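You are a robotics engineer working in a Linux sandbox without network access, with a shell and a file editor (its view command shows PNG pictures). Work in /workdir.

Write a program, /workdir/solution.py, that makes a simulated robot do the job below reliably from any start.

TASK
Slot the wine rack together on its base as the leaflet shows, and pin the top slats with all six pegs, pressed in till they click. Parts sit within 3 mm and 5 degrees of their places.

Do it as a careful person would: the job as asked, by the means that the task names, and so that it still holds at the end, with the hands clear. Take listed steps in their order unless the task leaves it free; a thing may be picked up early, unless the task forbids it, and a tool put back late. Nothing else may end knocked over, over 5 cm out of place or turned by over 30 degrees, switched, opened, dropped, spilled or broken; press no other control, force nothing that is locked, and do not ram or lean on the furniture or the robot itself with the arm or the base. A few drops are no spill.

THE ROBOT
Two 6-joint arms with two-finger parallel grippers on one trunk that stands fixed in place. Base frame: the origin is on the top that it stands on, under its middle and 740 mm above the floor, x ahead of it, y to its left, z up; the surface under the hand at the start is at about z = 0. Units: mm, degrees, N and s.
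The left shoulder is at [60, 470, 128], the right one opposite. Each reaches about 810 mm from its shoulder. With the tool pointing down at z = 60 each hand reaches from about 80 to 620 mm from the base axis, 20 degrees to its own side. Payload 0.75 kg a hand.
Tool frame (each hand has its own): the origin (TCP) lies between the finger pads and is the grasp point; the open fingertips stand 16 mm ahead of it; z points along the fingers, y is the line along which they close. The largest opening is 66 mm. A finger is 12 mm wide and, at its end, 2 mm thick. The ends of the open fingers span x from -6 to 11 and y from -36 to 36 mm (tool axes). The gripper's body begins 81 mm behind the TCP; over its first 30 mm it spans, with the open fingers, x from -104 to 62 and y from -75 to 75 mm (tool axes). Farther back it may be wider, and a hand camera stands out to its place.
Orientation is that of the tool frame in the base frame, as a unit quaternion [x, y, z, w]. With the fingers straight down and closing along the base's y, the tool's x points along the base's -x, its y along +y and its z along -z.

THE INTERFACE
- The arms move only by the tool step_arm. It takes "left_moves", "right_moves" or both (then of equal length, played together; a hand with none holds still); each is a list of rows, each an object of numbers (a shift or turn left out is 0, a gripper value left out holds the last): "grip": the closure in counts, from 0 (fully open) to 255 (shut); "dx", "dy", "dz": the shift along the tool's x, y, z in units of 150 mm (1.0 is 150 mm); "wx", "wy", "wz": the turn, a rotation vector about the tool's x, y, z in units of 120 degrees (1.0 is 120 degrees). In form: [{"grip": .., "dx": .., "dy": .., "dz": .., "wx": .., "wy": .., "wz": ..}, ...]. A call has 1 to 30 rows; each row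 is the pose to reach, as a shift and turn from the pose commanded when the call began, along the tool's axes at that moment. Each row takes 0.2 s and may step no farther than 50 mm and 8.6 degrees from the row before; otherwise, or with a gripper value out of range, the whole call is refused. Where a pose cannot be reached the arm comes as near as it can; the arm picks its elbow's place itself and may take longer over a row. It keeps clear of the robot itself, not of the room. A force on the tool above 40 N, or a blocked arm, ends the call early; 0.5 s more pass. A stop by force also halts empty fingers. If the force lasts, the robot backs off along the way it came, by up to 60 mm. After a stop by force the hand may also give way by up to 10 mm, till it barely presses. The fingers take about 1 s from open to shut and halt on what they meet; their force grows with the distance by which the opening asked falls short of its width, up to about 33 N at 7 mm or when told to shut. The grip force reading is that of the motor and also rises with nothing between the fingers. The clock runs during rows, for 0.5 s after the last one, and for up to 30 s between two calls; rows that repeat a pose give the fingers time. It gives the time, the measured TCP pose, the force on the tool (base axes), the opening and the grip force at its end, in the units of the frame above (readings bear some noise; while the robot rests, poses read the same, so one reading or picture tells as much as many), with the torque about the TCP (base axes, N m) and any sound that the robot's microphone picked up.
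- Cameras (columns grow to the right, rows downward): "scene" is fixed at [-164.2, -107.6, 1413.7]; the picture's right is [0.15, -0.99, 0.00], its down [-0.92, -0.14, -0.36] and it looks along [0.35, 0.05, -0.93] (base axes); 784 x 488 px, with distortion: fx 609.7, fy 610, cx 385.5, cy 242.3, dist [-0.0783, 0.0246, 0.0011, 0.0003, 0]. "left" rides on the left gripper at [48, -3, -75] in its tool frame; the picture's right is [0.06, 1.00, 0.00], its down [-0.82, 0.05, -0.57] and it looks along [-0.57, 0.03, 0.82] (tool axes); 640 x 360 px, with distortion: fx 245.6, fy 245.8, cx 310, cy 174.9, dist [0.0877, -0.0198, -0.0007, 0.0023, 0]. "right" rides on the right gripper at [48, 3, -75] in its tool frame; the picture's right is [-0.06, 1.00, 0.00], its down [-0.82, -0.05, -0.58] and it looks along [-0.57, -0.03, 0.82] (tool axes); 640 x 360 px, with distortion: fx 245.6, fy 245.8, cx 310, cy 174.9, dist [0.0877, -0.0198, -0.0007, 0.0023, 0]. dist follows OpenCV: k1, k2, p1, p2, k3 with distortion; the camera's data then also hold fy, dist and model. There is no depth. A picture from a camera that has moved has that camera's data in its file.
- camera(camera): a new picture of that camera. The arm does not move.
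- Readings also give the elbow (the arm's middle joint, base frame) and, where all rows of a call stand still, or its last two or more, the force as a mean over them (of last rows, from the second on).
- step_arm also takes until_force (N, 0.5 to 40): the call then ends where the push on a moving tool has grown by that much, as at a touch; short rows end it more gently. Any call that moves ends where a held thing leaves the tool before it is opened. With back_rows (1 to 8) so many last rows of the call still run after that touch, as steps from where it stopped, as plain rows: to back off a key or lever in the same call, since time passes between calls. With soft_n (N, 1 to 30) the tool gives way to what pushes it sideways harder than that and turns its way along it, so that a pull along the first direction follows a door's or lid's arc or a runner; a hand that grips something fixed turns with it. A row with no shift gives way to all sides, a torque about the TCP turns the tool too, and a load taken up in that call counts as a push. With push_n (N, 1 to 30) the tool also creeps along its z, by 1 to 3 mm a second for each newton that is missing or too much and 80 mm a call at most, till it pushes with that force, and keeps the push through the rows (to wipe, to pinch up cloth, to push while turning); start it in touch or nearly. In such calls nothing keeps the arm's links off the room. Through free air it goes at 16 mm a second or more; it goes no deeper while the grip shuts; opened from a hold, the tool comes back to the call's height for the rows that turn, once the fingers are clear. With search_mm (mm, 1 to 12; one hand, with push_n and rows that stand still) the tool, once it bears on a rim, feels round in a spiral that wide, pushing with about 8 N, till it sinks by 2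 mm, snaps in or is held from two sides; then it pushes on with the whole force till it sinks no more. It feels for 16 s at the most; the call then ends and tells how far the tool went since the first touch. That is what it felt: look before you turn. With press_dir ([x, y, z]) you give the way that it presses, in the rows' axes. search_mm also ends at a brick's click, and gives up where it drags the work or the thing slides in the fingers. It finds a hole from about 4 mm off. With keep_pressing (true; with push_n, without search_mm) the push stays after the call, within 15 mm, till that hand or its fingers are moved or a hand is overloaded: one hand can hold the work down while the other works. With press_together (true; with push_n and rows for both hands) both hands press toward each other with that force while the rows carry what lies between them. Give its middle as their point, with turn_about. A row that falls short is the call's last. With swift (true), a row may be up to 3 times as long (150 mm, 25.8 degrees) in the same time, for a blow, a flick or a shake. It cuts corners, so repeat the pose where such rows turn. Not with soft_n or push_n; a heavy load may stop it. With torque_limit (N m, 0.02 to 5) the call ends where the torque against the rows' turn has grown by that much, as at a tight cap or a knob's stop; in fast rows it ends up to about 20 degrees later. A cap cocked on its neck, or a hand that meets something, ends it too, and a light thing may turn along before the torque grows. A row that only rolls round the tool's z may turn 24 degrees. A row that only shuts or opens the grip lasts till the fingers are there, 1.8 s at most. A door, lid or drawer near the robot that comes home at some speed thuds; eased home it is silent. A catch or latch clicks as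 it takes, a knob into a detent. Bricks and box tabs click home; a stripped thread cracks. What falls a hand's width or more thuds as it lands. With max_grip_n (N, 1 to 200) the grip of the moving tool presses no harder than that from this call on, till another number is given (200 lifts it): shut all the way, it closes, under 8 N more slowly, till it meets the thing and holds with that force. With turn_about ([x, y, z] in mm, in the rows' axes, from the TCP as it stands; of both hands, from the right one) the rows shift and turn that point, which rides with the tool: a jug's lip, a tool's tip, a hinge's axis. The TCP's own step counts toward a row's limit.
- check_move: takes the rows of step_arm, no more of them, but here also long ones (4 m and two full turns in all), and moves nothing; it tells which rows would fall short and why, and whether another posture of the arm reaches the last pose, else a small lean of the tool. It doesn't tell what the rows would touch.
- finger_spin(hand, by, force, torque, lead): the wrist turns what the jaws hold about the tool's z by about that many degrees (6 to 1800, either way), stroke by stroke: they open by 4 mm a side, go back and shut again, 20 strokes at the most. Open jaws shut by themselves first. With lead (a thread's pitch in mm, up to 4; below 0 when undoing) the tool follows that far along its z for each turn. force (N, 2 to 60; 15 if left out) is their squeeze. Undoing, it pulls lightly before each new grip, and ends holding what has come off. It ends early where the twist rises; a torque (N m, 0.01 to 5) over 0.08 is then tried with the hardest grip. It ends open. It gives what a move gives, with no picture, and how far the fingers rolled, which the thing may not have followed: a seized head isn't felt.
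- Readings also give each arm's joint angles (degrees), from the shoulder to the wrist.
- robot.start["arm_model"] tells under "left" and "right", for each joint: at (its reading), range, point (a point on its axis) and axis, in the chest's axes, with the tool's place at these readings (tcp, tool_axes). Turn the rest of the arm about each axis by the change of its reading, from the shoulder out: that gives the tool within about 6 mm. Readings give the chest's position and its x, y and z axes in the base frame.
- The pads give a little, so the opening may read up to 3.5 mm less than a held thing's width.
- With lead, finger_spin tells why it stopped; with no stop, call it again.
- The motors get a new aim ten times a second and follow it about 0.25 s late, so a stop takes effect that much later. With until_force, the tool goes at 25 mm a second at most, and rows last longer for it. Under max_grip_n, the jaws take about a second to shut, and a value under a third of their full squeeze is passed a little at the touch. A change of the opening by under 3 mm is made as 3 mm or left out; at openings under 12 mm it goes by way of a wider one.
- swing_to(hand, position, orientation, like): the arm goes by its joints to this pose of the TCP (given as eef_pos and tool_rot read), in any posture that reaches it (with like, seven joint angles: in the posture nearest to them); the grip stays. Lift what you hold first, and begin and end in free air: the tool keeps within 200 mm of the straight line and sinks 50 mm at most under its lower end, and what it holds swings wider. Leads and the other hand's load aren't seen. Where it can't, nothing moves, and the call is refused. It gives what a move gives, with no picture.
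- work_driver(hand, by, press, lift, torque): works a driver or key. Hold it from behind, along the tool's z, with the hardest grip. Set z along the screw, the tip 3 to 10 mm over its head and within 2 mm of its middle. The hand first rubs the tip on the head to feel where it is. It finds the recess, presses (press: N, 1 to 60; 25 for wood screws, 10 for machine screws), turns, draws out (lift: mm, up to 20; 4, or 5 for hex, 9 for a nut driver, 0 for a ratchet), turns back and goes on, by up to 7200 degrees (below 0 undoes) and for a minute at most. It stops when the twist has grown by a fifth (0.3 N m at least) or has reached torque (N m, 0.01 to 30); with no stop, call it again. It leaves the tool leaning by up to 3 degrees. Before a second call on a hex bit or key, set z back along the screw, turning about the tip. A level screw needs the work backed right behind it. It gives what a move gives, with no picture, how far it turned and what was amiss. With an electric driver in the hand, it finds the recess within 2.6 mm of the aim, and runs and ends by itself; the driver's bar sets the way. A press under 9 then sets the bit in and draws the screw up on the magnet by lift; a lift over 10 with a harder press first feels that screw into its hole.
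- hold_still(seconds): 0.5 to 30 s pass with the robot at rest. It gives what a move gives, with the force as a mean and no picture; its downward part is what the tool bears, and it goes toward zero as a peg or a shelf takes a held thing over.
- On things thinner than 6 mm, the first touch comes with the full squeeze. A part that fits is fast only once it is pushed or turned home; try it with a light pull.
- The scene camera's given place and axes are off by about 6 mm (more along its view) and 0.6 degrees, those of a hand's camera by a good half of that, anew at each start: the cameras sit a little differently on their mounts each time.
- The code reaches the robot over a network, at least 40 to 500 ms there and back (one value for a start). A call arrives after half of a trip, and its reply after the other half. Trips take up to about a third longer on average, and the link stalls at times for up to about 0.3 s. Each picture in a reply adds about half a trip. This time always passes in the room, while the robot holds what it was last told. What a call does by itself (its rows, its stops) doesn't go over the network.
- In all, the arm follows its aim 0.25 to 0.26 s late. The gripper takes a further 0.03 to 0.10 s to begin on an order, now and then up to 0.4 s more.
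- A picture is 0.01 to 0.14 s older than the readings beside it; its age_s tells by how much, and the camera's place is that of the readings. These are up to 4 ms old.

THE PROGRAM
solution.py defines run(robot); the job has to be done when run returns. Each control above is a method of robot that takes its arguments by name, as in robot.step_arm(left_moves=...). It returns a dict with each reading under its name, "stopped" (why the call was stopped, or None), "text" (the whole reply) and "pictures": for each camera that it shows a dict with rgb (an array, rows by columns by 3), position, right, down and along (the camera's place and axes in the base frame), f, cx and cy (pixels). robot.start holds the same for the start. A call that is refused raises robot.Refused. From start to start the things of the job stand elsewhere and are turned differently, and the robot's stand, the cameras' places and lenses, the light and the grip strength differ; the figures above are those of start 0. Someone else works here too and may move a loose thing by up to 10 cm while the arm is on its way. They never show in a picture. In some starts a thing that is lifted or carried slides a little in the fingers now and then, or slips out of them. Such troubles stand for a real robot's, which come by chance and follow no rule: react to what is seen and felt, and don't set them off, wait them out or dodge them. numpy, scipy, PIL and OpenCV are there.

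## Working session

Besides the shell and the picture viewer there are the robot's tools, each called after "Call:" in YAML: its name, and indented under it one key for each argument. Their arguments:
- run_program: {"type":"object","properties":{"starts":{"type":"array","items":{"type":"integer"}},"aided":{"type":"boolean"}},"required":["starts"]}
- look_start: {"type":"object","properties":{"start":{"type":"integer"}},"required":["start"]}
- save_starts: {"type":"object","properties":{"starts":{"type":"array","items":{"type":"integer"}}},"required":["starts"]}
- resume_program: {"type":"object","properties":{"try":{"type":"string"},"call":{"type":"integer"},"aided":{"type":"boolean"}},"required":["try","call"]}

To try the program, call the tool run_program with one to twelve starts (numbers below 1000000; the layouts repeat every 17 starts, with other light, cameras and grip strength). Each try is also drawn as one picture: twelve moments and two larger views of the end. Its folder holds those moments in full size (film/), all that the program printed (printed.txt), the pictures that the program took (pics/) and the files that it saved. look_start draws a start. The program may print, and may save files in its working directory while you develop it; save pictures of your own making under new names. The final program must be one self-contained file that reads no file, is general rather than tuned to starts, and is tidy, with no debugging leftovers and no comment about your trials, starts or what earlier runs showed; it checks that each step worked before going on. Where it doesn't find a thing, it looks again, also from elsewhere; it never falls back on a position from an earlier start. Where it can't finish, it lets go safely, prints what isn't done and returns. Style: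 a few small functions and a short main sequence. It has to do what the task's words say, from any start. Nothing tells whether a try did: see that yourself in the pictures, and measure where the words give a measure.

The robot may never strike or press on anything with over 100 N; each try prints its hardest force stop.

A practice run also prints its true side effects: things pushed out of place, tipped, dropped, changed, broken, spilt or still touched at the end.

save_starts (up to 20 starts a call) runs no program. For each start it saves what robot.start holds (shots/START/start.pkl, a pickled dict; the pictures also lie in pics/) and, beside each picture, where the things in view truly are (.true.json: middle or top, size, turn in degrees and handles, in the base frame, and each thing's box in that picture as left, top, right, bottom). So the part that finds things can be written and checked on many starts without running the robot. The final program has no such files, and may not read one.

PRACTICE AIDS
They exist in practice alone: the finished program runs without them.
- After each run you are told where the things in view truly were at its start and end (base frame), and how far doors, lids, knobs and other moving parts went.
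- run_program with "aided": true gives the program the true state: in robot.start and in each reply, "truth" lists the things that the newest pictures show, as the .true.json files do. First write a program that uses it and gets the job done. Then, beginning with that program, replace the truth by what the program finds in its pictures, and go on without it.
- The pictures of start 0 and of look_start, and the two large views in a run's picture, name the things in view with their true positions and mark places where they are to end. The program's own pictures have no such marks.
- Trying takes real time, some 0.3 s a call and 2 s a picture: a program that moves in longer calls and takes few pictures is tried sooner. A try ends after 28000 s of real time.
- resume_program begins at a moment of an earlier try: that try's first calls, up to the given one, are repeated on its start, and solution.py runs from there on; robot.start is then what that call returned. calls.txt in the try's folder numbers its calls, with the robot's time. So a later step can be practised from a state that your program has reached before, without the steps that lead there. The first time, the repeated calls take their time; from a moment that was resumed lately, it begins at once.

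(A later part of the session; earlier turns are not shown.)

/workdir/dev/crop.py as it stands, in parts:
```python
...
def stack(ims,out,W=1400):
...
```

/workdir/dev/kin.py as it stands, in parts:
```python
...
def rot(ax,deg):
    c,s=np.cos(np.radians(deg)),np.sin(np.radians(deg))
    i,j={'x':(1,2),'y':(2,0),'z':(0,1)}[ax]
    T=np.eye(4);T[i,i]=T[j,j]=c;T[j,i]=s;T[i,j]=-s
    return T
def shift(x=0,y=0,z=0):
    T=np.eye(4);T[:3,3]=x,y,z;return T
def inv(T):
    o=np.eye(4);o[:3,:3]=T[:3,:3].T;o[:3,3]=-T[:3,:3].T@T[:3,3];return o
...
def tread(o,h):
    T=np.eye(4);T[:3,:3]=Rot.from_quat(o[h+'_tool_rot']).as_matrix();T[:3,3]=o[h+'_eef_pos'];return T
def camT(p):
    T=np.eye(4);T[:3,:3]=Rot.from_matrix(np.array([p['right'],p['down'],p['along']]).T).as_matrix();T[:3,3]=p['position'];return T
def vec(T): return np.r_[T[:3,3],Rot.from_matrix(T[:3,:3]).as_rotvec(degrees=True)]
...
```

View /workdir/v/a.png

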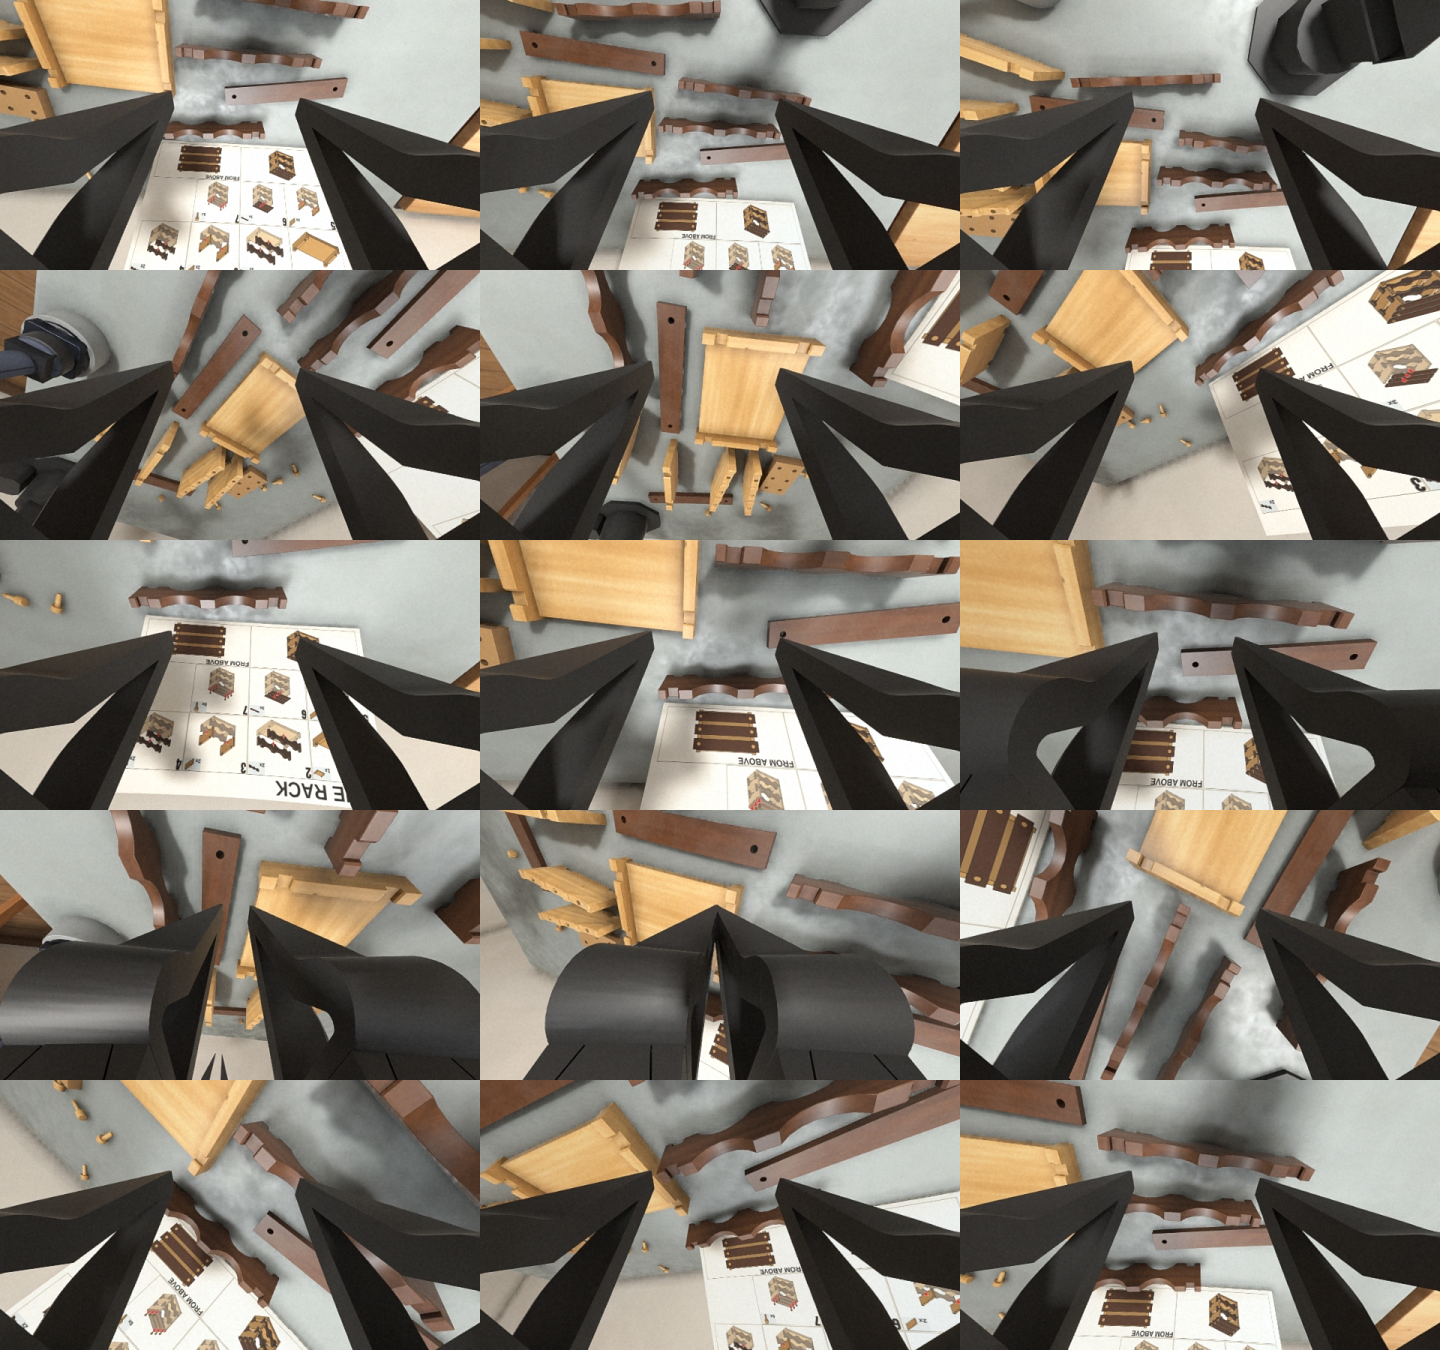

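```bash
cd /workdir; python3 - <<'E'
import pickle,cv2,numpy as np
L=pickle.load(open('runs/004_start9/log.pkl','rb'))
R=[l for l in L if l['h']=='right']
ims=[]
for k in (6,8,9):
    p=R[k]['pic'];K=np.array([[p['f'],0,p['cx']],[0,p['fy'],p['cy']],[0,0,1]])
    im=cv2.undistort(p['rgb'][:,:,::-1].copy(),K,p['dist'])
    im=(255*(im/255.)**0.6).astype(np.uint8)[100:]
    im=cv2.resize(im,None,fx=2,fy=2,interpolation=cv2.INTER_CUBIC)
    for x in range(0,640,40): cv2.line(im,(2*x,0),(2*x,8),(0,0,255));cv2.putText(im,str(x),(2*x+2,18),0,.4,(0,0,255))
    for y in range(120,360,20): cv2.line(im,(0,2*(y-100)),(8,2*(y-100)),(0,0,255));cv2.putText(im,str(y),(10,2*(y-100)+4),0,.4,(0,0,255))
    ims.append(im);print(R[k]['read']['right_width'])
cv2.imwrite('v/a.png',np.vstack(ims))
E
```

```text
66.1
39.9
14.1
```

View /workdir/v/a.png

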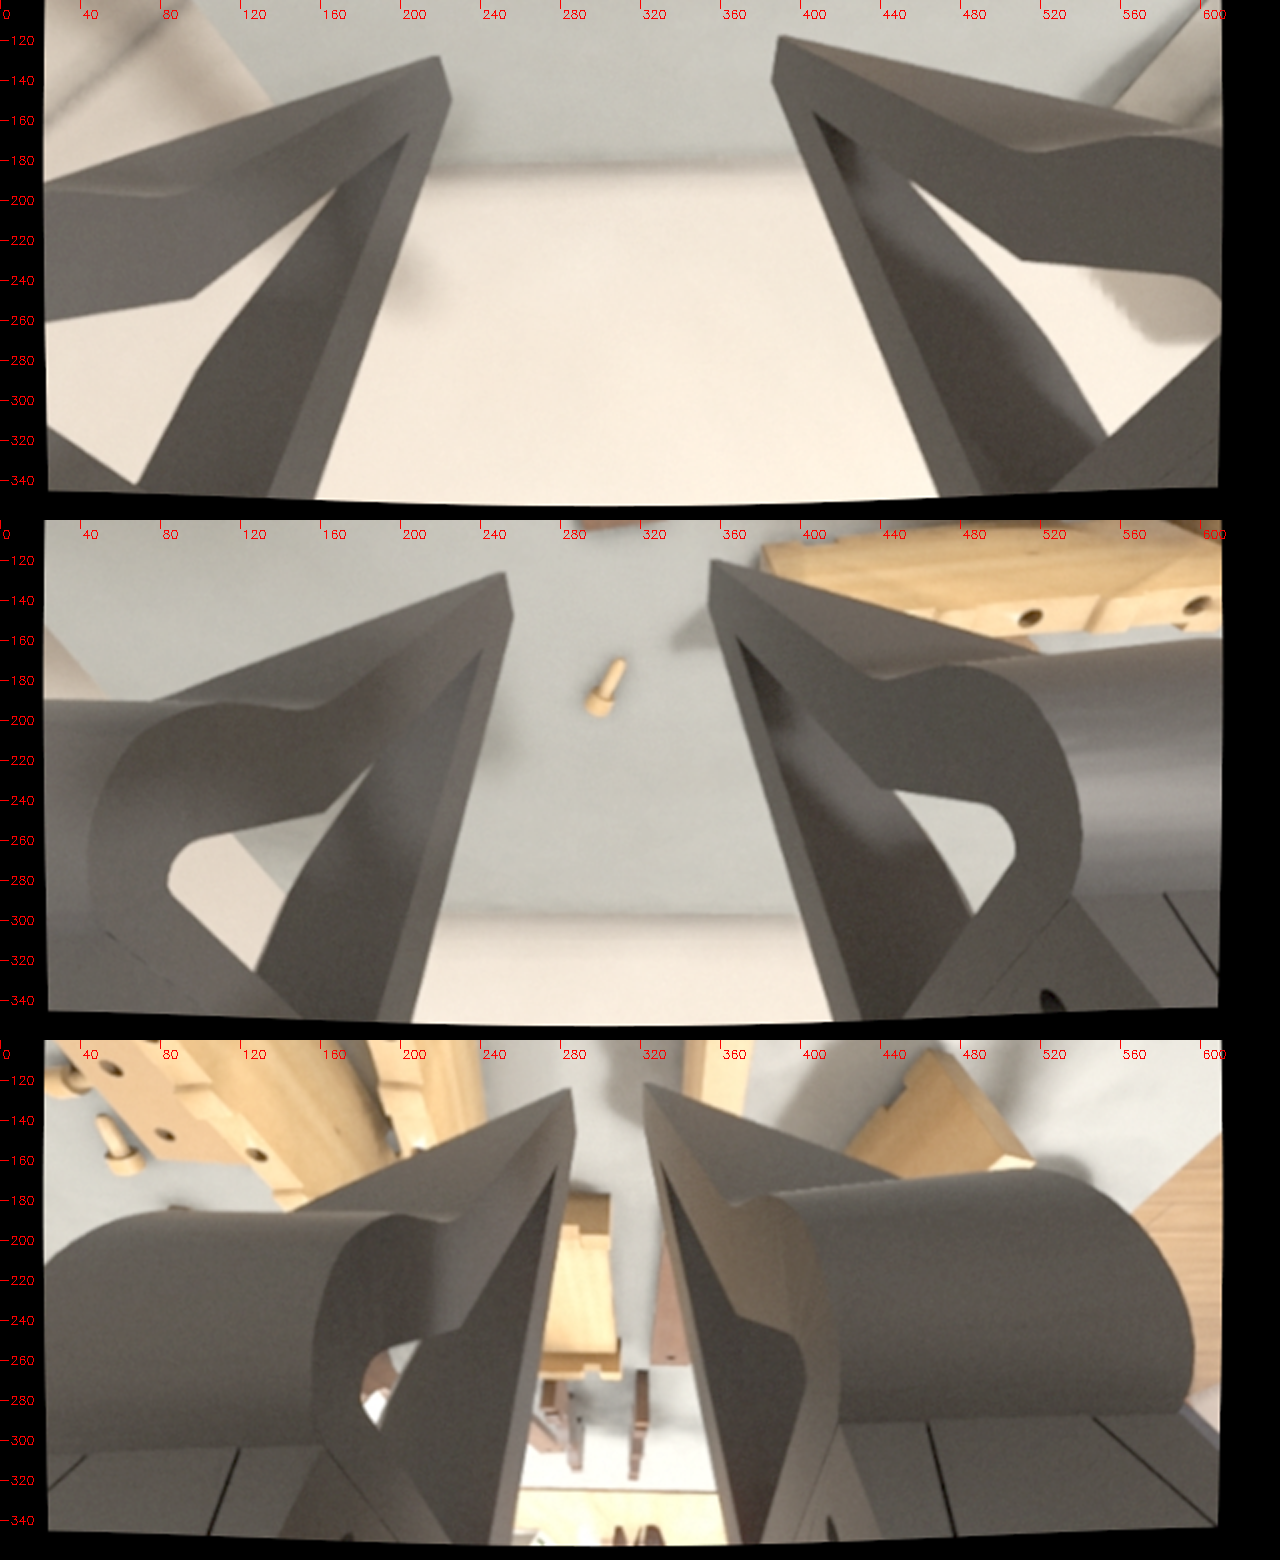

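```bash
cd /workdir; python3 - <<'E'
import sys; sys.path.insert(0,'dev')
from kin import *
import pickle,cv2
np.set_printoptions(precision=1,suppress=True,linewidth=150)
L=pickle.load(open('runs/004_start9/log.pkl','rb'))
R=[l for l in L if l['h']=='right']
Ms=[vec(inv(tread(l['read'],h))@camT(l['pic'])) for h in ['left','right'] for l in L if l['h']==h]
print(np.round(np.mean(Ms[:16],0),2).tolist(),np.std(Ms[:16],0).round(2).tolist(),np.round(np.mean(Ms[16:],0),2).tolist())
M=np.eye(4);m=np.mean(Ms[16:],0);M[:3,3]=m[:3];M[:3,:3]=Rot.from_rotvec(m[3:],degrees=True).as_matrix()
def ray(u,v): return M[:3,:3]@[(u-310)/245.6,(v-174.9)/245.8,1]
# camera position from tip corners
A=[];b=[]
for (u,v),P in [((220,128),(6,-33,16)),((226,150),(-6,-33,16)),((389.5,118),(6,33,16)),((385.5,141),(-6,33,16)),((253,126),(6,-20,16)),((355,120),(6,20,16)),((286,124),(6,-7,16)),((322,121.5),(6,7,16))]:
    d=ray(u,v);d/=np.linalg.norm(d);Q=np.eye(3)-np.outer(d,d);A.append(Q);b.append(Q@P)
c=np.linalg.lstsq(np.vstack(A),np.hstack(b),rcond=None)[0];print('cam',c,(np.vstack(A)@c-np.hstack(b)).std())
def hit(u,v,y): d=ray(u,v);return c+d*(y-c[1])/d[1]
for n,u,v,y in [('far edge L',157,349,-33),('far edge R',470,349,33),('kink L',85,197,-33),('kink R',514,176,33),('bump R',575,167,33),('tip',220,128,-33),('tip',226,150,-33),('tip',389.5,118,33),('tip',385.5,141,33),('b40',490,173,20),('b40',540,262,20),('b40',537,288,20),('b40',451,350,20)]:
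    print(n,hit(u,v,y))
# outer edge plane: lines at three openings
for w,(u,v) in [(33,(22,191)),(20,(77,190)),(7,(141,186))]:
    print(w,[ (hit(u,v,-w-o)+[0,w,0]) for o in (15,20,25,30)])
for w,(u,v) in [(33,(585,165)),(20,(521,166)),(7,(453,170))]:
    print(w,[ (hit(u,v,w+o)-[0,w,0]) for o in (15,20,25,30)])
print([hit(597,255,7+o)-[0,7,0] for o in (25,30,35,40)],[hit(520,165,7+o)-[0,7,0] for o in (25,30,35,40)])
E
```

```text
[48.43, -2.61, -74.51, -28.02, -26.45, 83.7] [0.36, 0.32, 0.23, 0.07, 0.07, 0.05] [48.07, 2.72, -75.17, -26.83, -28.5, 90.27]
cam [ 43.8   4.8 -74.2] 0.47868269519362705
far edge L [-17.1 -33.  -51.6]
far edge R [-14.1  33.  -54.2]
kink L [ 20.3 -33.  -43.7]
kink R [ 21.5  33.  -45.2]
bump R [ 27.2  33.  -51.6]
tip [  5.6 -33.   15.6]
tip [ -4.1 -33.   15.2]
tip [ 5.8 33.  15.2]
tip [-4.6 33.  16.5]
b40 [ 30.5  20.  -56.3]
b40 [ 28.   20.  -63.6]
b40 [ 26.1  20.  -64.5]
b40 [  7.9  20.  -61.8]
33 [array([ 19.5, -15. , -40. ]), array([ 17.2, -20. , -36.8]), array([ 14.9, -25. , -33.6]), array([ 12.6, -30. , -30.3])]
20 [array([ 20.9, -15. , -42.5]), array([ 18. , -20. , -38.5]), array([ 15.1, -25. , -34.5]), array([ 12.3, -30. , -30.6])]
7 [array([ 22.7, -15. , -44.8]), array([ 18.8, -20. , -39.3]), array([ 14.9, -25. , -33.8]), array([ 10.9, -30. , -28.4])]
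33 [array([ 19.6,  15. , -40.7]), array([ 16.8,  20. , -36.8]), array([ 14. ,  25. , -32.9]), array([ 11.2,  30. , -29. ])]
20 [array([ 22. ,  15. , -43.5]), array([ 18.4,  20. , -38.4]), array([ 14.7,  25. , -33.3]), array([ 11.1,  30. , -28.2])]
7 [array([ 25.2,  15. , -48.1]), array([ 19.8,  20. , -40.6]), array([ 14.4,  25. , -33. ]), array([  9. ,  30. , -25.4])]
[array([ 21.6,  25. , -58.8]), array([ 17.5,  30. , -56. ]), array([ 13.4,  35. , -53.1]), array([  9.3,  40. , -50.3])] [array([ 24.2,  25. , -46.3]), array([ 20.6,  30. , -41.2]), array([ 16.9,  35. , -36.1]), array([ 13.3,  40. , -30.9])]
```

```bash
cd /workdir; cat > dev/geo.py <<'E'
import numpy as np, cv2
from scipy.spatial import ConvexHull
from scipy.spatial.transform import Rotation as Rot
from kin import *
def apply(T,P): return P@T[:3,:3].T+T[:3,3]
def unit(v): return v/(np.linalg.norm(v,axis=-1,keepdims=True)+1e-12)
def twist(v):
    T=shift(*v[:3]);T[:3,:3]=Rot.from_rotvec(v[3:],degrees=True).as_matrix();return T
class Prism:
    """Outline in x,z (anticlockwise) swept along y."""
    def __init__(s,outline,thick,T=np.eye(4)):
        s.o=np.array(outline,float);s.h=thick/2;s.T=T;s.Ti=inv(T)
        s.lo=np.r_[s.o[:,0].min(),-s.h,s.o[:,1].min()];s.hi=np.r_[s.o[:,0].max(),s.h,s.o[:,1].max()]
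        s.g=None
    def sdf(s,P):
        if s.g is None:
            img=np.zeros((np.ceil((s.hi-s.lo)[[2,0]]*2).astype(int)+9),np.uint8)
            cv2.fillPoly(img,[np.round(((s.o-s.lo[[0,2]])*2+4)*16).astype(np.int32)],1,shift=4)
            s.g=(cv2.distanceTransform(1-img,cv2.DIST_L2,5)-cv2.distanceTransform(img,cv2.DIST_L2,5))/2+.5*img
        c=np.clip(P,s.lo,s.hi)
        i=((c-s.lo)*2+4.5).astype(int)
        flat=s.g[i[...,2],i[...,0]]+np.hypot(P[...,0]-c[...,0],P[...,2]-c[...,2])
        return np.maximum(flat,np.abs(P[...,1])-s.h)
    def edges(s,step,counts=None):
        o=np.c_[s.o[:,0],0*s.o[:,0],s.o[:,1]];d=np.roll(o,-1,0)-o;t=unit(d);n=np.c_[t[:,2],0*t[:,0],-t[:,0]];Y=np.array([0,1.,0]);E=[]
        for k in range(len(o)):
            m=max(1,int(round(np.linalg.norm(d[k])/step+1e-3))) if counts is None else counts[k]
            for a in (np.arange(m)+.5)/m:
                E+=[np.r_[o[k]+a*d[k]+g*s.h*Y,t[k],n[k],g*Y,np.linalg.norm(d[k])/m] for g in (-1,1)]
            m=max(2,int(round(2*s.h/step)))
            E+=[np.r_[o[k]+(2*a-1)*s.h*Y,Y,n[k],n[k-1],2*s.h/m] for a in (np.arange(m)+.5)/m]
        E=np.array(E);R=s.T[:3,:3].T
        return np.c_[apply(s.T,E[:,:3]),E[:,3:6]@R,E[:,6:9]@R,E[:,9:12]@R,E[:,12]]
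class Hull:
    def __init__(s,pts,T=np.eye(4)):
        pts=np.array(pts,float);s.eq=np.unique(ConvexHull(pts).equations.round(4),axis=0);s.lo,s.hi=pts.min(0),pts.max(0);s.T=T;s.Ti=inv(T)
    def sdf(s,P): return (P@s.eq[:,:3].T+s.eq[:,3]).max(-1)
def hole(x,y,z,r,n=14):
    a=np.arange(n)*2*np.pi/n;c,s,o=np.cos(a),np.sin(a),0*a
    return np.c_[x+r*c,y+r*s,z+o,-s,c,o,o,o,o+1,-c,-s,o,o+2*np.pi*r/n]
def notch(x,w,d,c,z): return [(x+w/2+c,z),(x+w/2,z-c),(x+w/2,z-d),(x-w/2,z-d),(x-w/2,z-c),(x-w/2-c,z)]
def scallop(x,hc,d,z,n=8):
    r=(hc*hc+d*d)/(2*d);a=np.linspace(1,-1,n+1)*np.arcsin(hc/r)
    return list(zip(x+r*np.sin(a),z-d+r-r*np.cos(a)))
def outline(half,h,top,bottom):
    return [(-half,0)]+[(-x,h-z) for x,z in bottom]+[(half,0),(half,h)]+top+[(-half,h)]
def rect(hx,h): return outline(hx,h,[],[])
G=dict(nw=16.5,nd=8,nc=2,nx=57.5,rx=105,sx=47,sc=33,sd=16,gw=41.5,gd=4,gc=2,hx=55,hr=4.5,shr=5,pw=75,ph=15,hl=12,hR=8,sR=4,tR=2.5,tl=6,bx=55,by=30,bh=30)
def shapes(G,step=4):
    g=type('g',(),G)
    nn=lambda x,z:notch(x,g.nw,g.nd,g.nc,z)
    two=lambda z:nn(g.nx,z)+nn(-g.nx,z)
    rt=nn(g.rx,56)+scallop(g.sx,g.sc,g.sd,56)+scallop(-g.sx,g.sc,g.sd,56)+nn(-g.rx,56)
    gr=sum([notch(x,g.gw,g.gd,g.gc,76) for x in (g.hx,0,-g.hx)],[])
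    S={}
    S['rail']=[Prism(outline(125,56,rt,rt),15)],[]
    S['notched']=[Prism(outline(85,76,two(76),two(76)),15)],[]
    S['drilled']=[Prism(outline(85,76,gr,two(76)),15)],[hole(x,0,76-g.gd,g.hr) for x in (-g.hx,0,g.hx)]
    S['slat']=[Prism(rect(125,12),40)],[hole(x,0,12,g.shr) for x in (-g.rx,g.rx)]
    S['base']=[Prism(outline(85,36,two(36),[]),15,shift(x)@rot('z',90)) for x in (-g.rx,g.rx)]+[Prism(rect(g.rx-7.5,g.ph),2*g.pw)],[]
    return S
NAMES={'wine rack base':'base','scalloped rail':'rail','notched side board':'notched','drilled side board':'drilled','top slat':'slat','oak peg':'peg'}
class Shape:
    def __init__(s,solids,extra,wood):
        s.solids=solids;s.E=np.vstack([p.edges(4) for p in solids]+extra);s.wood=wood
FINGER=[(x,o,z) for X,o,z in [(5.5,0,16),(5.5,2,16),(15.5,26,-34),(17,0,-54),(20,35,-81),(18,0,-81)] for x in (-X,X)]+[(22,0,-45),(31,0,-57),(30,0,-64),(25,28,-48),(24,28,-60)]
FH=[Hull([(x,g*y,z) for x,y,z in FINGER]) for g in (1,-1)]
def fingers(T,w): return [(f,T@shift(0,g*w/2,0)) for f,g in zip(FH,(1,-1))]
def blocked(eye,P,solids,margin=0):
    """which of the points P are hidden from eye by solids [(solid,pose)]"""
    out=np.zeros(len(P),bool);k=np.linspace(0,1,14)**1.5
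    for so,T in solids:
        Ti=so.Ti@inv(T);e=apply(Ti,eye);p=apply(Ti,P);d=e-p;d[np.abs(d)<1e-9]=1e-9
        a,b=(so.lo-margin-p)/d,(so.hi+margin-p)/d
        t0=np.maximum(np.minimum(a,b).max(1),0);t1=np.minimum(np.maximum(a,b).min(1),1)
        i=np.flatnonzero((t1>t0)&~out)
        if len(i):
            t=t0[i,None]+(t1-t0)[i,None]*(.02+.96*k)
            out[i]=so.sdf(p[i,None]+t[...,None]*d[i,None]).min(1)<margin-.1
    return out
class View:
    def __init__(s,pic):
        s.T=camT(pic);s.f=np.array([pic['f'],pic['fy']]);s.c=np.array([pic['cx'],pic['cy']]);s.k=pic['dist']
        s.rgb=pic['rgb'];s.img=cv2.GaussianBlur(pic['rgb'].astype(np.float32),(0,0),.6);s.size=np.array(s.img.shape[1::-1]);s.robot=[]
    def pixel(s,C):
        z=np.maximum(C[...,2],1);x,y=C[...,0]/z,C[...,1]/z;r=np.minimum(x*x+y*y,2.6);k1,k2,p1,p2=s.k[:4];a=1+r*(k1+k2*r)
        return np.stack([x*a+2*p1*x*y+p2*(r+2*x*x),y*a+p1*(r+2*y*y)+2*p2*x*y],-1)*s.f+s.c
    def project(s,P): return s.pixel(apply(inv(s.T),P))
    def rays(s,uv):
        K=np.array([[s.f[0],0,s.c[0]],[0,s.f[1],s.c[1]],[0,0,1]])
        xy=cv2.undistortPoints(np.asarray(uv,np.float32).reshape(-1,1,2),K,s.k)[:,0]
        return np.c_[xy,np.ones(len(xy))]@s.T[:3,:3].T
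    def inside(s,uv,m=2): return np.all((uv>m)&(uv<s.size-1-m),-1)
def sample(img,uv): return cv2.remap(img,uv.astype(np.float32),None,cv2.INTER_LINEAR,borderMode=cv2.BORDER_REPLICATE)
def visible(v,shape,T,solids):
    eye=apply(inv(T),v.T[:3,3]);E=shape.E;V=unit(eye-E[:,:3])
    f1,f2=(V*E[:,6:9]).sum(1),(V*E[:,9:12]).sum(1)
    sil=(f1>0)!=(f2>0);sharp=(E[:,6:9]*E[:,9:12]).sum(1)<.8
    i=np.flatnonzero(sil|(sharp&(np.minimum(f1,f2)>.1)))
    C=apply(inv(v.T)@T,E[i,:3]);i=i[(C[:,2]>20)&v.inside(v.pixel(C),3)]
    if len(i):
        P=apply(T,E[i,:3]+.4*unit(E[i,6:9]+E[i,9:12]))
        i=i[~blocked(v.T[:3,3],P,solids)]
        i=i[~blocked(np.zeros(3),apply(inv(v.T)@T,E[i,:3]),v.robot,2.)]
    return i,sil[i]
E
cat > dev/t1.py <<'E'
from geo import *
import pickle,time
S={k:Shape(*v,0) for k,v in shapes(G).items()}
L=pickle.load(open('../runs/004_start9/log.pkl','rb'))
parts=[(NAMES[t['name']],shift(*t['centre'][:2])@rot('z',t['yaw'])) for t in L[0]['truth'] if t['name']!='oak peg']
solids=[(so,T) for n,T in parts for so in S[n].solids]
ims=[]
for l in [L[i] for i in (0,1,3,4,9,10,11,12)]:
    v=View(l['pic']);h=l['h']
    v.robot=fingers(inv(v.T)@tread(l['read'],h),l['read'][h+'_width'])
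    im=v.rgb[:,:,::-1].copy();t=time.time()
    for n,T in parts:
        i,sil=visible(v,S[n],T,solids)
        for u,s in zip(v.project(apply(T,S[n].E[i,:3])),sil): cv2.circle(im,tuple(np.round(u).astype(int)),0,(0,255,0) if s else (255,0,0))
    print(time.time()-t)
    ims.append(im)
cv2.imwrite('../v/a.png',np.vstack([np.hstack(ims[i:i+2]) for i in range(0,8,2)]))
E
cd dev; python3 t1.py
```

```text
0.016705751419067383
0.009814739227294922
0.02008199691772461
0.013680458068847656
0.020687580108642578
0.023389577865600586
0.013672351837158203
0.016309022903442383
```

View /workdir/v/a.png

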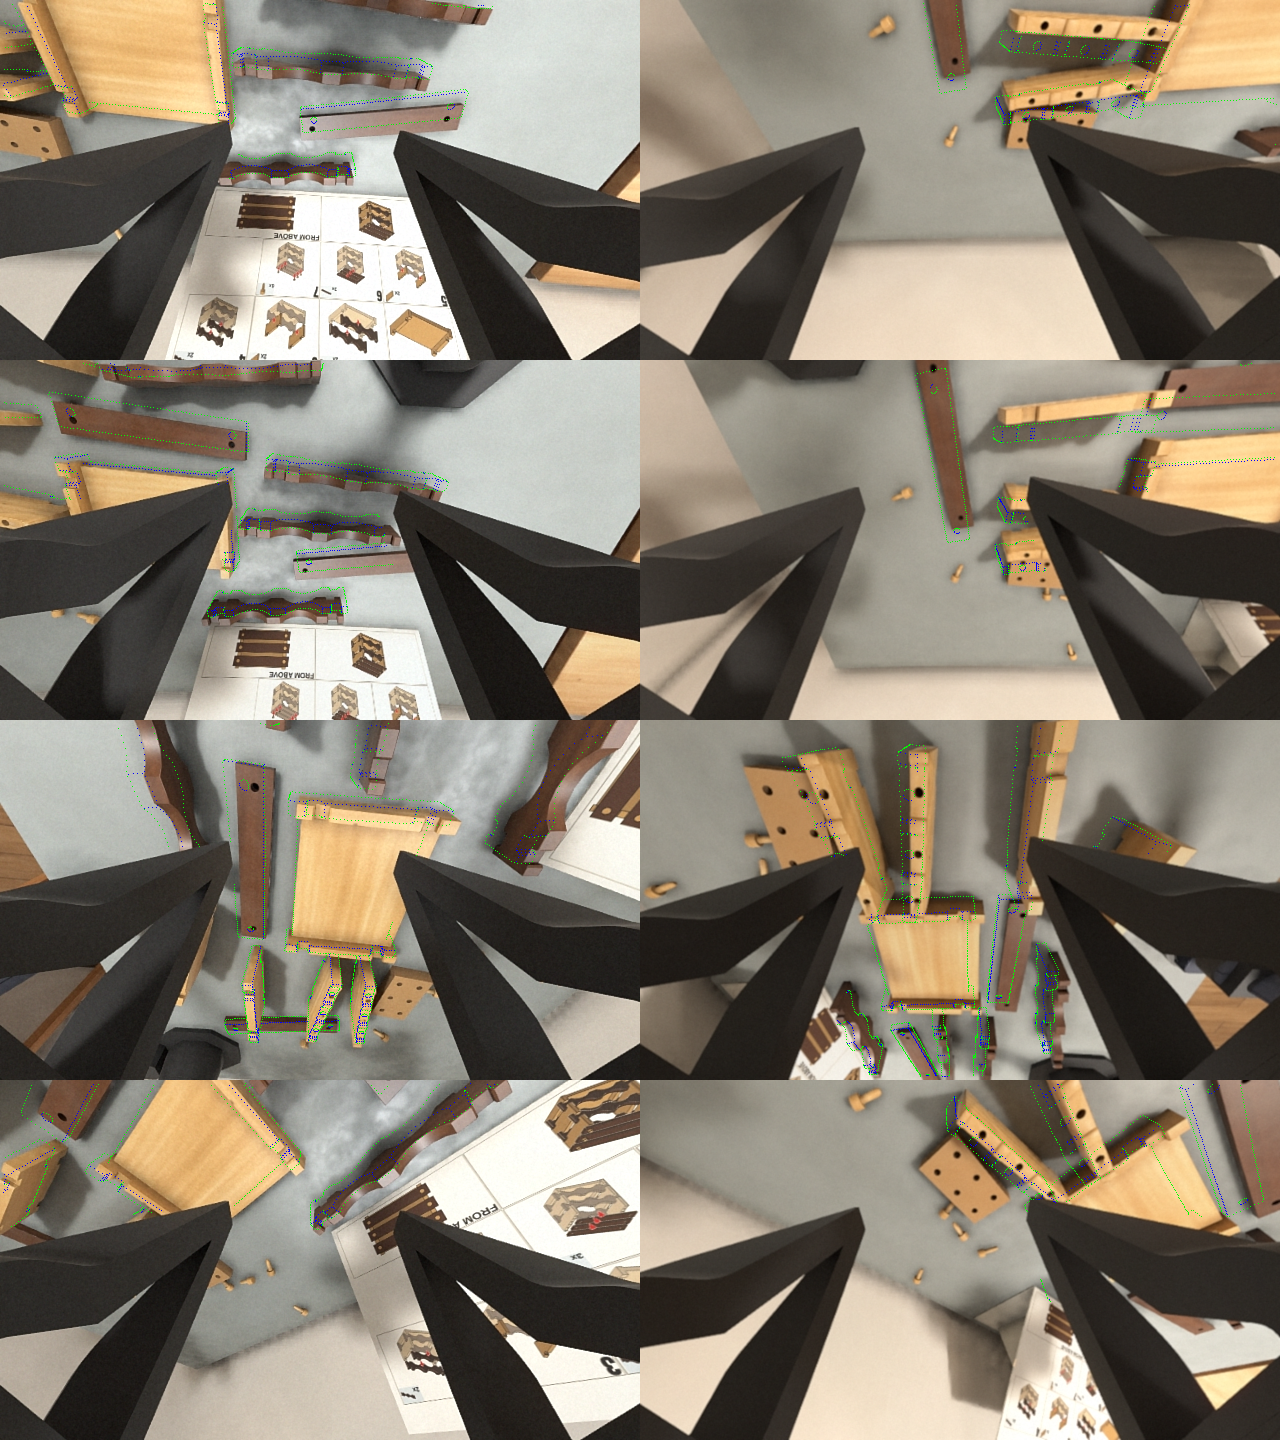

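```bash
cd /workdir/dev; cat >> geo.py <<'E'
def woodmap(v):
    l=np.log(cv2.GaussianBlur(v.img,(0,0),.8)+10);a,b=l[...,0]-l[...,1],l[...,1]-l[...,2]
    lit=(l[::4,::4,1]>4.3)&(l[::4,::4,1]<5.45)
    a4,b4=a[::4,::4][lit],b[::4,::4][lit];t=a4<np.percentile(a4,30)
    v.a=a-np.median(a4[t]);v.b=b-np.median(b4[t])
    v.wood=np.clip((v.a-.05)/.08,0,1).astype(np.float32)
def edgepoints(v,shape,T,solids):
    i,sil=visible(v,shape,T,solids);E=shape.E[i]
    A=inv(v.T)@T;C=apply(A,E[:,:3]);u=v.pixel(C)
    t=v.pixel(C+.5*E[:,3:6]@A[:3,:3].T)-u;w=np.minimum(np.linalg.norm(t,axis=1)*2*E[:,12]/4,1.5)
    t=unit(t);n=np.c_[t[:,1],-t[:,0]]
    o=v.pixel(C+.2*(E[:,6:9]+E[:,9:12])@A[:3,:3].T)-u
    n*=np.where((o*n).sum(1)<0,-1,1)[:,None]
    return i,sil,C,u,n,w
def coarse(v,parts,span=7):
    solids=[(so,T) for sh,T in parts for so in sh.solids]
    e=[edgepoints(v,sh,T,solids) for sh,T in parts]
    sil,C,n,w=[np.concatenate([x[k] for x in e]) for k in (1,2,4,5)]
    C,n,w=C[sil],n[sil],w[sil];k=max(1,len(C)//400);C,n,w=C[::k],n[::k],w[::k]
    if len(C)<10: return 0
    g=np.arange(-span,span+.1,.7);W=cv2.GaussianBlur(v.wood,(0,0),1.5)
    r=np.stack(np.meshgrid(g,g,np.arange(-6,6.1,2)),-1).reshape(-1,3)
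    Rm=Rot.from_rotvec(r,degrees=True).as_matrix().astype(np.float32)
    u=v.pixel(C.astype(np.float32)@Rm)
    sc=((sample(W,u-4*n)-sample(W,u+4*n))*v.inside(u)*w).sum(1)
    b=np.argmax(sc);v.T=v.T@twist(np.r_[0,0,0,r[b]]);return sc[b]/w.sum()
def match(v,u,n,sil,sig):
    R=int(np.ceil(2.5*sig))+2;s=np.arange(-R-1,R+2)
    t=np.c_[-n[:,1],n[:,0]][:,None]
    p=u[:,None]+s[:,None]*n[:,None]
    I=(sample(v.img,p-1.2*t)+sample(v.img,p)+sample(v.img,p+1.2*t))/3
    g=np.linalg.norm(I[:,2:]-I[:,:-2],axis=2)
    rel=g/(.25*(I[:,2:]+I[:,:-2]).sum(2)+40)
    inner=sample(v.wood,p[:,1:-1]-2*n[:,None])
    s=s[2:-2];pk=(g[:,1:-1]>=g[:,:-2])&(g[:,1:-1]>g[:,2:])
    q=(rel**2/(rel**2+.1**2)*(.15+.85*inner))[:,1:-1]*pk
    sc=q*np.exp(-.5*(s/(sig+.5))**2);b=sc.argmax(1);j=np.arange(len(u))
    a,m,c=g[j,b],g[j,b+1],g[j,b+2]
    return s[b]+np.clip(.5*(a-c)/np.minimum(a-2*m+c,-1e-6),-.5,.5),q[j,b]
def rows(v,shape,T,solids,sig):
    i,sil,C,u,n,w=edgepoints(v,shape,T,solids)
    if len(i)==0: return None
    r,q=match(v,u,n,sil,sig)
    g=np.stack([((v.pixel(C+e*.1)-u)*n).sum(1)*10 for e in np.eye(3)],1)
    Jc=-np.c_[g,np.radians(np.cross(C,g))]
    go=g@(inv(v.T)@T)[:3,:3];Jo=np.c_[go,np.radians(np.cross(shape.E[i,:3],go))]
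    return dict(i=i,sil=sil,u=u,n=n,r=r,q=q,w0=w,w=w*q/(1+(r/(.6*sig))**2),Jc=Jc,Jo=Jo,go=go)
def fitcam(v,parts,sigs=(6,4,3,2,1.5,1,1)):
    solids=[(so,T) for sh,T in parts for so in sh.solids];T0=v.T
    for sig in sigs:
        R=[r for r in (rows(v,sh,T,solids,sig) for sh,T in parts) if r]
        if not R: return 0,0
        J,r,w,w0,q=[np.concatenate([x[k] for x in R]) for k in ('Jc','r','w','w0','q')]
        P=np.diag(1/np.array([8,8,8,2,2,2.])**2)*(4*sig*sig)
        H=J.T*w@J
        v.T=v.T@twist(np.linalg.solve(H+P,J.T@(w*r)-P@vec(inv(T0)@v.T)))
    v.H=H
    return (w0*q*(np.abs(r)<1)).sum()/w0.sum(),w0.sum()
def draw(v,parts,scale=1,box=None):
    solids=[(so,T) for sh,T in parts for so in sh.solids]
    x0,y0,x1,y1=box or (0,0,*v.size)
    im=cv2.resize(v.rgb[y0:y1,x0:x1,::-1],None,fx=scale,fy=scale,interpolation=cv2.INTER_CUBIC)
    for sh,T in parts:
        r=rows(v,sh,T,solids,1)
        if r:
            for u,e,q in zip(r['u'],r['r'],r['q']):
                cv2.circle(im,tuple(np.round((u-[x0,y0]+.5)*scale-.5).astype(int)),int(scale>2),(0,255,0) if abs(e)<1 and q>.15 else (255,0,0),-1)
    return im
E
cat > t2.py <<'E'
from geo import *
import pickle,time,sys
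np.set_printoptions(precision=1,suppress=True,linewidth=150)
S={k:Shape(*v,0) for k,v in shapes(G).items()}
out={}
for st in (0,1,6,9,11,15):
    L=pickle.load(open(f'../runs/004_start{st}/log.pkl','rb'))
    parts=[(S[NAMES[t['name']]],shift(*t['centre'][:2])@rot('z',t['yaw'])) for t in L[0]['truth'] if t['name']!='oak peg']
    ims=[];t=time.time();sc=[]
    for k,l in enumerate(L):
        v=View(l['pic']);h=l['h'];T0=v.T;woodmap(v)
        if h!='scene': v.robot=fingers(inv(v.T)@tread(l['read'],h),l['read'][h+'_width'])
        c=coarse(v,parts,7 if h!='scene' else 2);f,n=fitcam(v,parts)
        out[st,k]=(v.T,f,n);sc.append(f)
        if st==9:
            if h=='right':print(k,h,'%.2f %.2f %d'%(c,f,n),vec(inv(T0)@v.T))
            if k in (0,1,3,4,9,10,11,12): ims.append(draw(v,parts))
    print(st,time.time()-t,np.round(np.array(sc)*10).astype(int))
    if st==9: cv2.imwrite('../v/a.png',np.vstack([np.hstack(ims[i:i+2]) for i in range(0,8,2)]))
pickle.dump(out,open('cams.pkl','wb'))
E
python3 t2.py
```

```text
0 9.119152545928955 [7 6 7 6 6 7 7 7 6 6 7 6 5 6 1 4 4 7 5 6 4 6 5 6 3 6 5 6 3 6 4 7 6 7]
1 7.967329978942871 [6 6 7 7 6 7 7 6 7 6 6 6 6 6 0 5 5 6 6 5 7 5 6 5 5 5 6 5 7 5 7 6 8 7]
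6 8.764951229095459 [6 5 5 6 5 6 6 6 5 6 5 5 3 5 7 5 5 5 5 5 5 4 5 6 5 6 5 5 4 6 5 6 5 6]
1 right 0.35 0.49 585 [ 6.7 -1.2  4.9 -3.  -1.8 -0.3]
4 right 0.61 0.40 534 [-1.1 -2.3  0.3 -3.3 -0.8  1.5]
6 right 0.58 0.54 841 [ 4.4 -1.   7.2 -3.3 -0.5  1.3]
8 right 0.47 0.57 1211 [ 6.7  1.6  6.6 -1.6 -2.9 -1.4]
10 right 0.49 0.58 1319 [ 4.2  4.7  4.9  1.3 -2.8 -1.8]
12 right 0.32 0.55 567 [ 6.9 -0.4  4.4 -0.8 -2.7 -1.6]
14 right 0.00 0.00 0 [0. 0. 0. 0. 0. 0.]
16 right 0.34 0.37 426 [ 3.8 -0.4  3.4 -2.5 -0.6 -0.7]
18 right 0.37 0.51 437 [ 3.9 -3.   3.4 -3.2 -0.9 -1.4]
20 right 0.44 0.53 707 [ 2.3  1.5  4.8  1.5 -1.2 -2.4]
22 right 0.46 0.59 996 [ 2.6 -5.4  5.6 -2.8 -0.5 -1.9]
24 right 0.44 0.56 734 [-5.4 -2.7  3.1 -0.7  3.8  0.2]
26 right 0.44 0.48 519 [-0.8 -4.6  2.3 -2.   1.3 -2.1]
28 right 0.49 0.59 391 [ 4.1 -0.1  3.2 -1.8 -0.4 -2.6]
30 right 0.63 0.69 228 [ 2.1 -0.4  4.2 -3.  -1.  -0.9]
32 right 0.69 0.73 183 [ 2.3  0.3  2.2 -0.4 -3.1 -1.1]
9 8.18520474433899 [6 5 5 6 4 7 5 6 6 6 6 6 6 6 0 6 4 6 5 6 5 6 6 6 6 5 5 6 6 6 7 7 7 5]
11 8.633742332458496 [6 6 5 7 6 7 7 7 6 7 6 6 5 9 6 5 6 6 6 6 5 6 6 6 7 5 6 5 6 6 6 7 8 5]
15 8.201670169830322 [5 4 5 5 6 5 6 6 6 6 6 4 5 3 2 4 5 6 3 6 4 6 5 7 6 5 5 5 5 5 6 7 6 5]
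```

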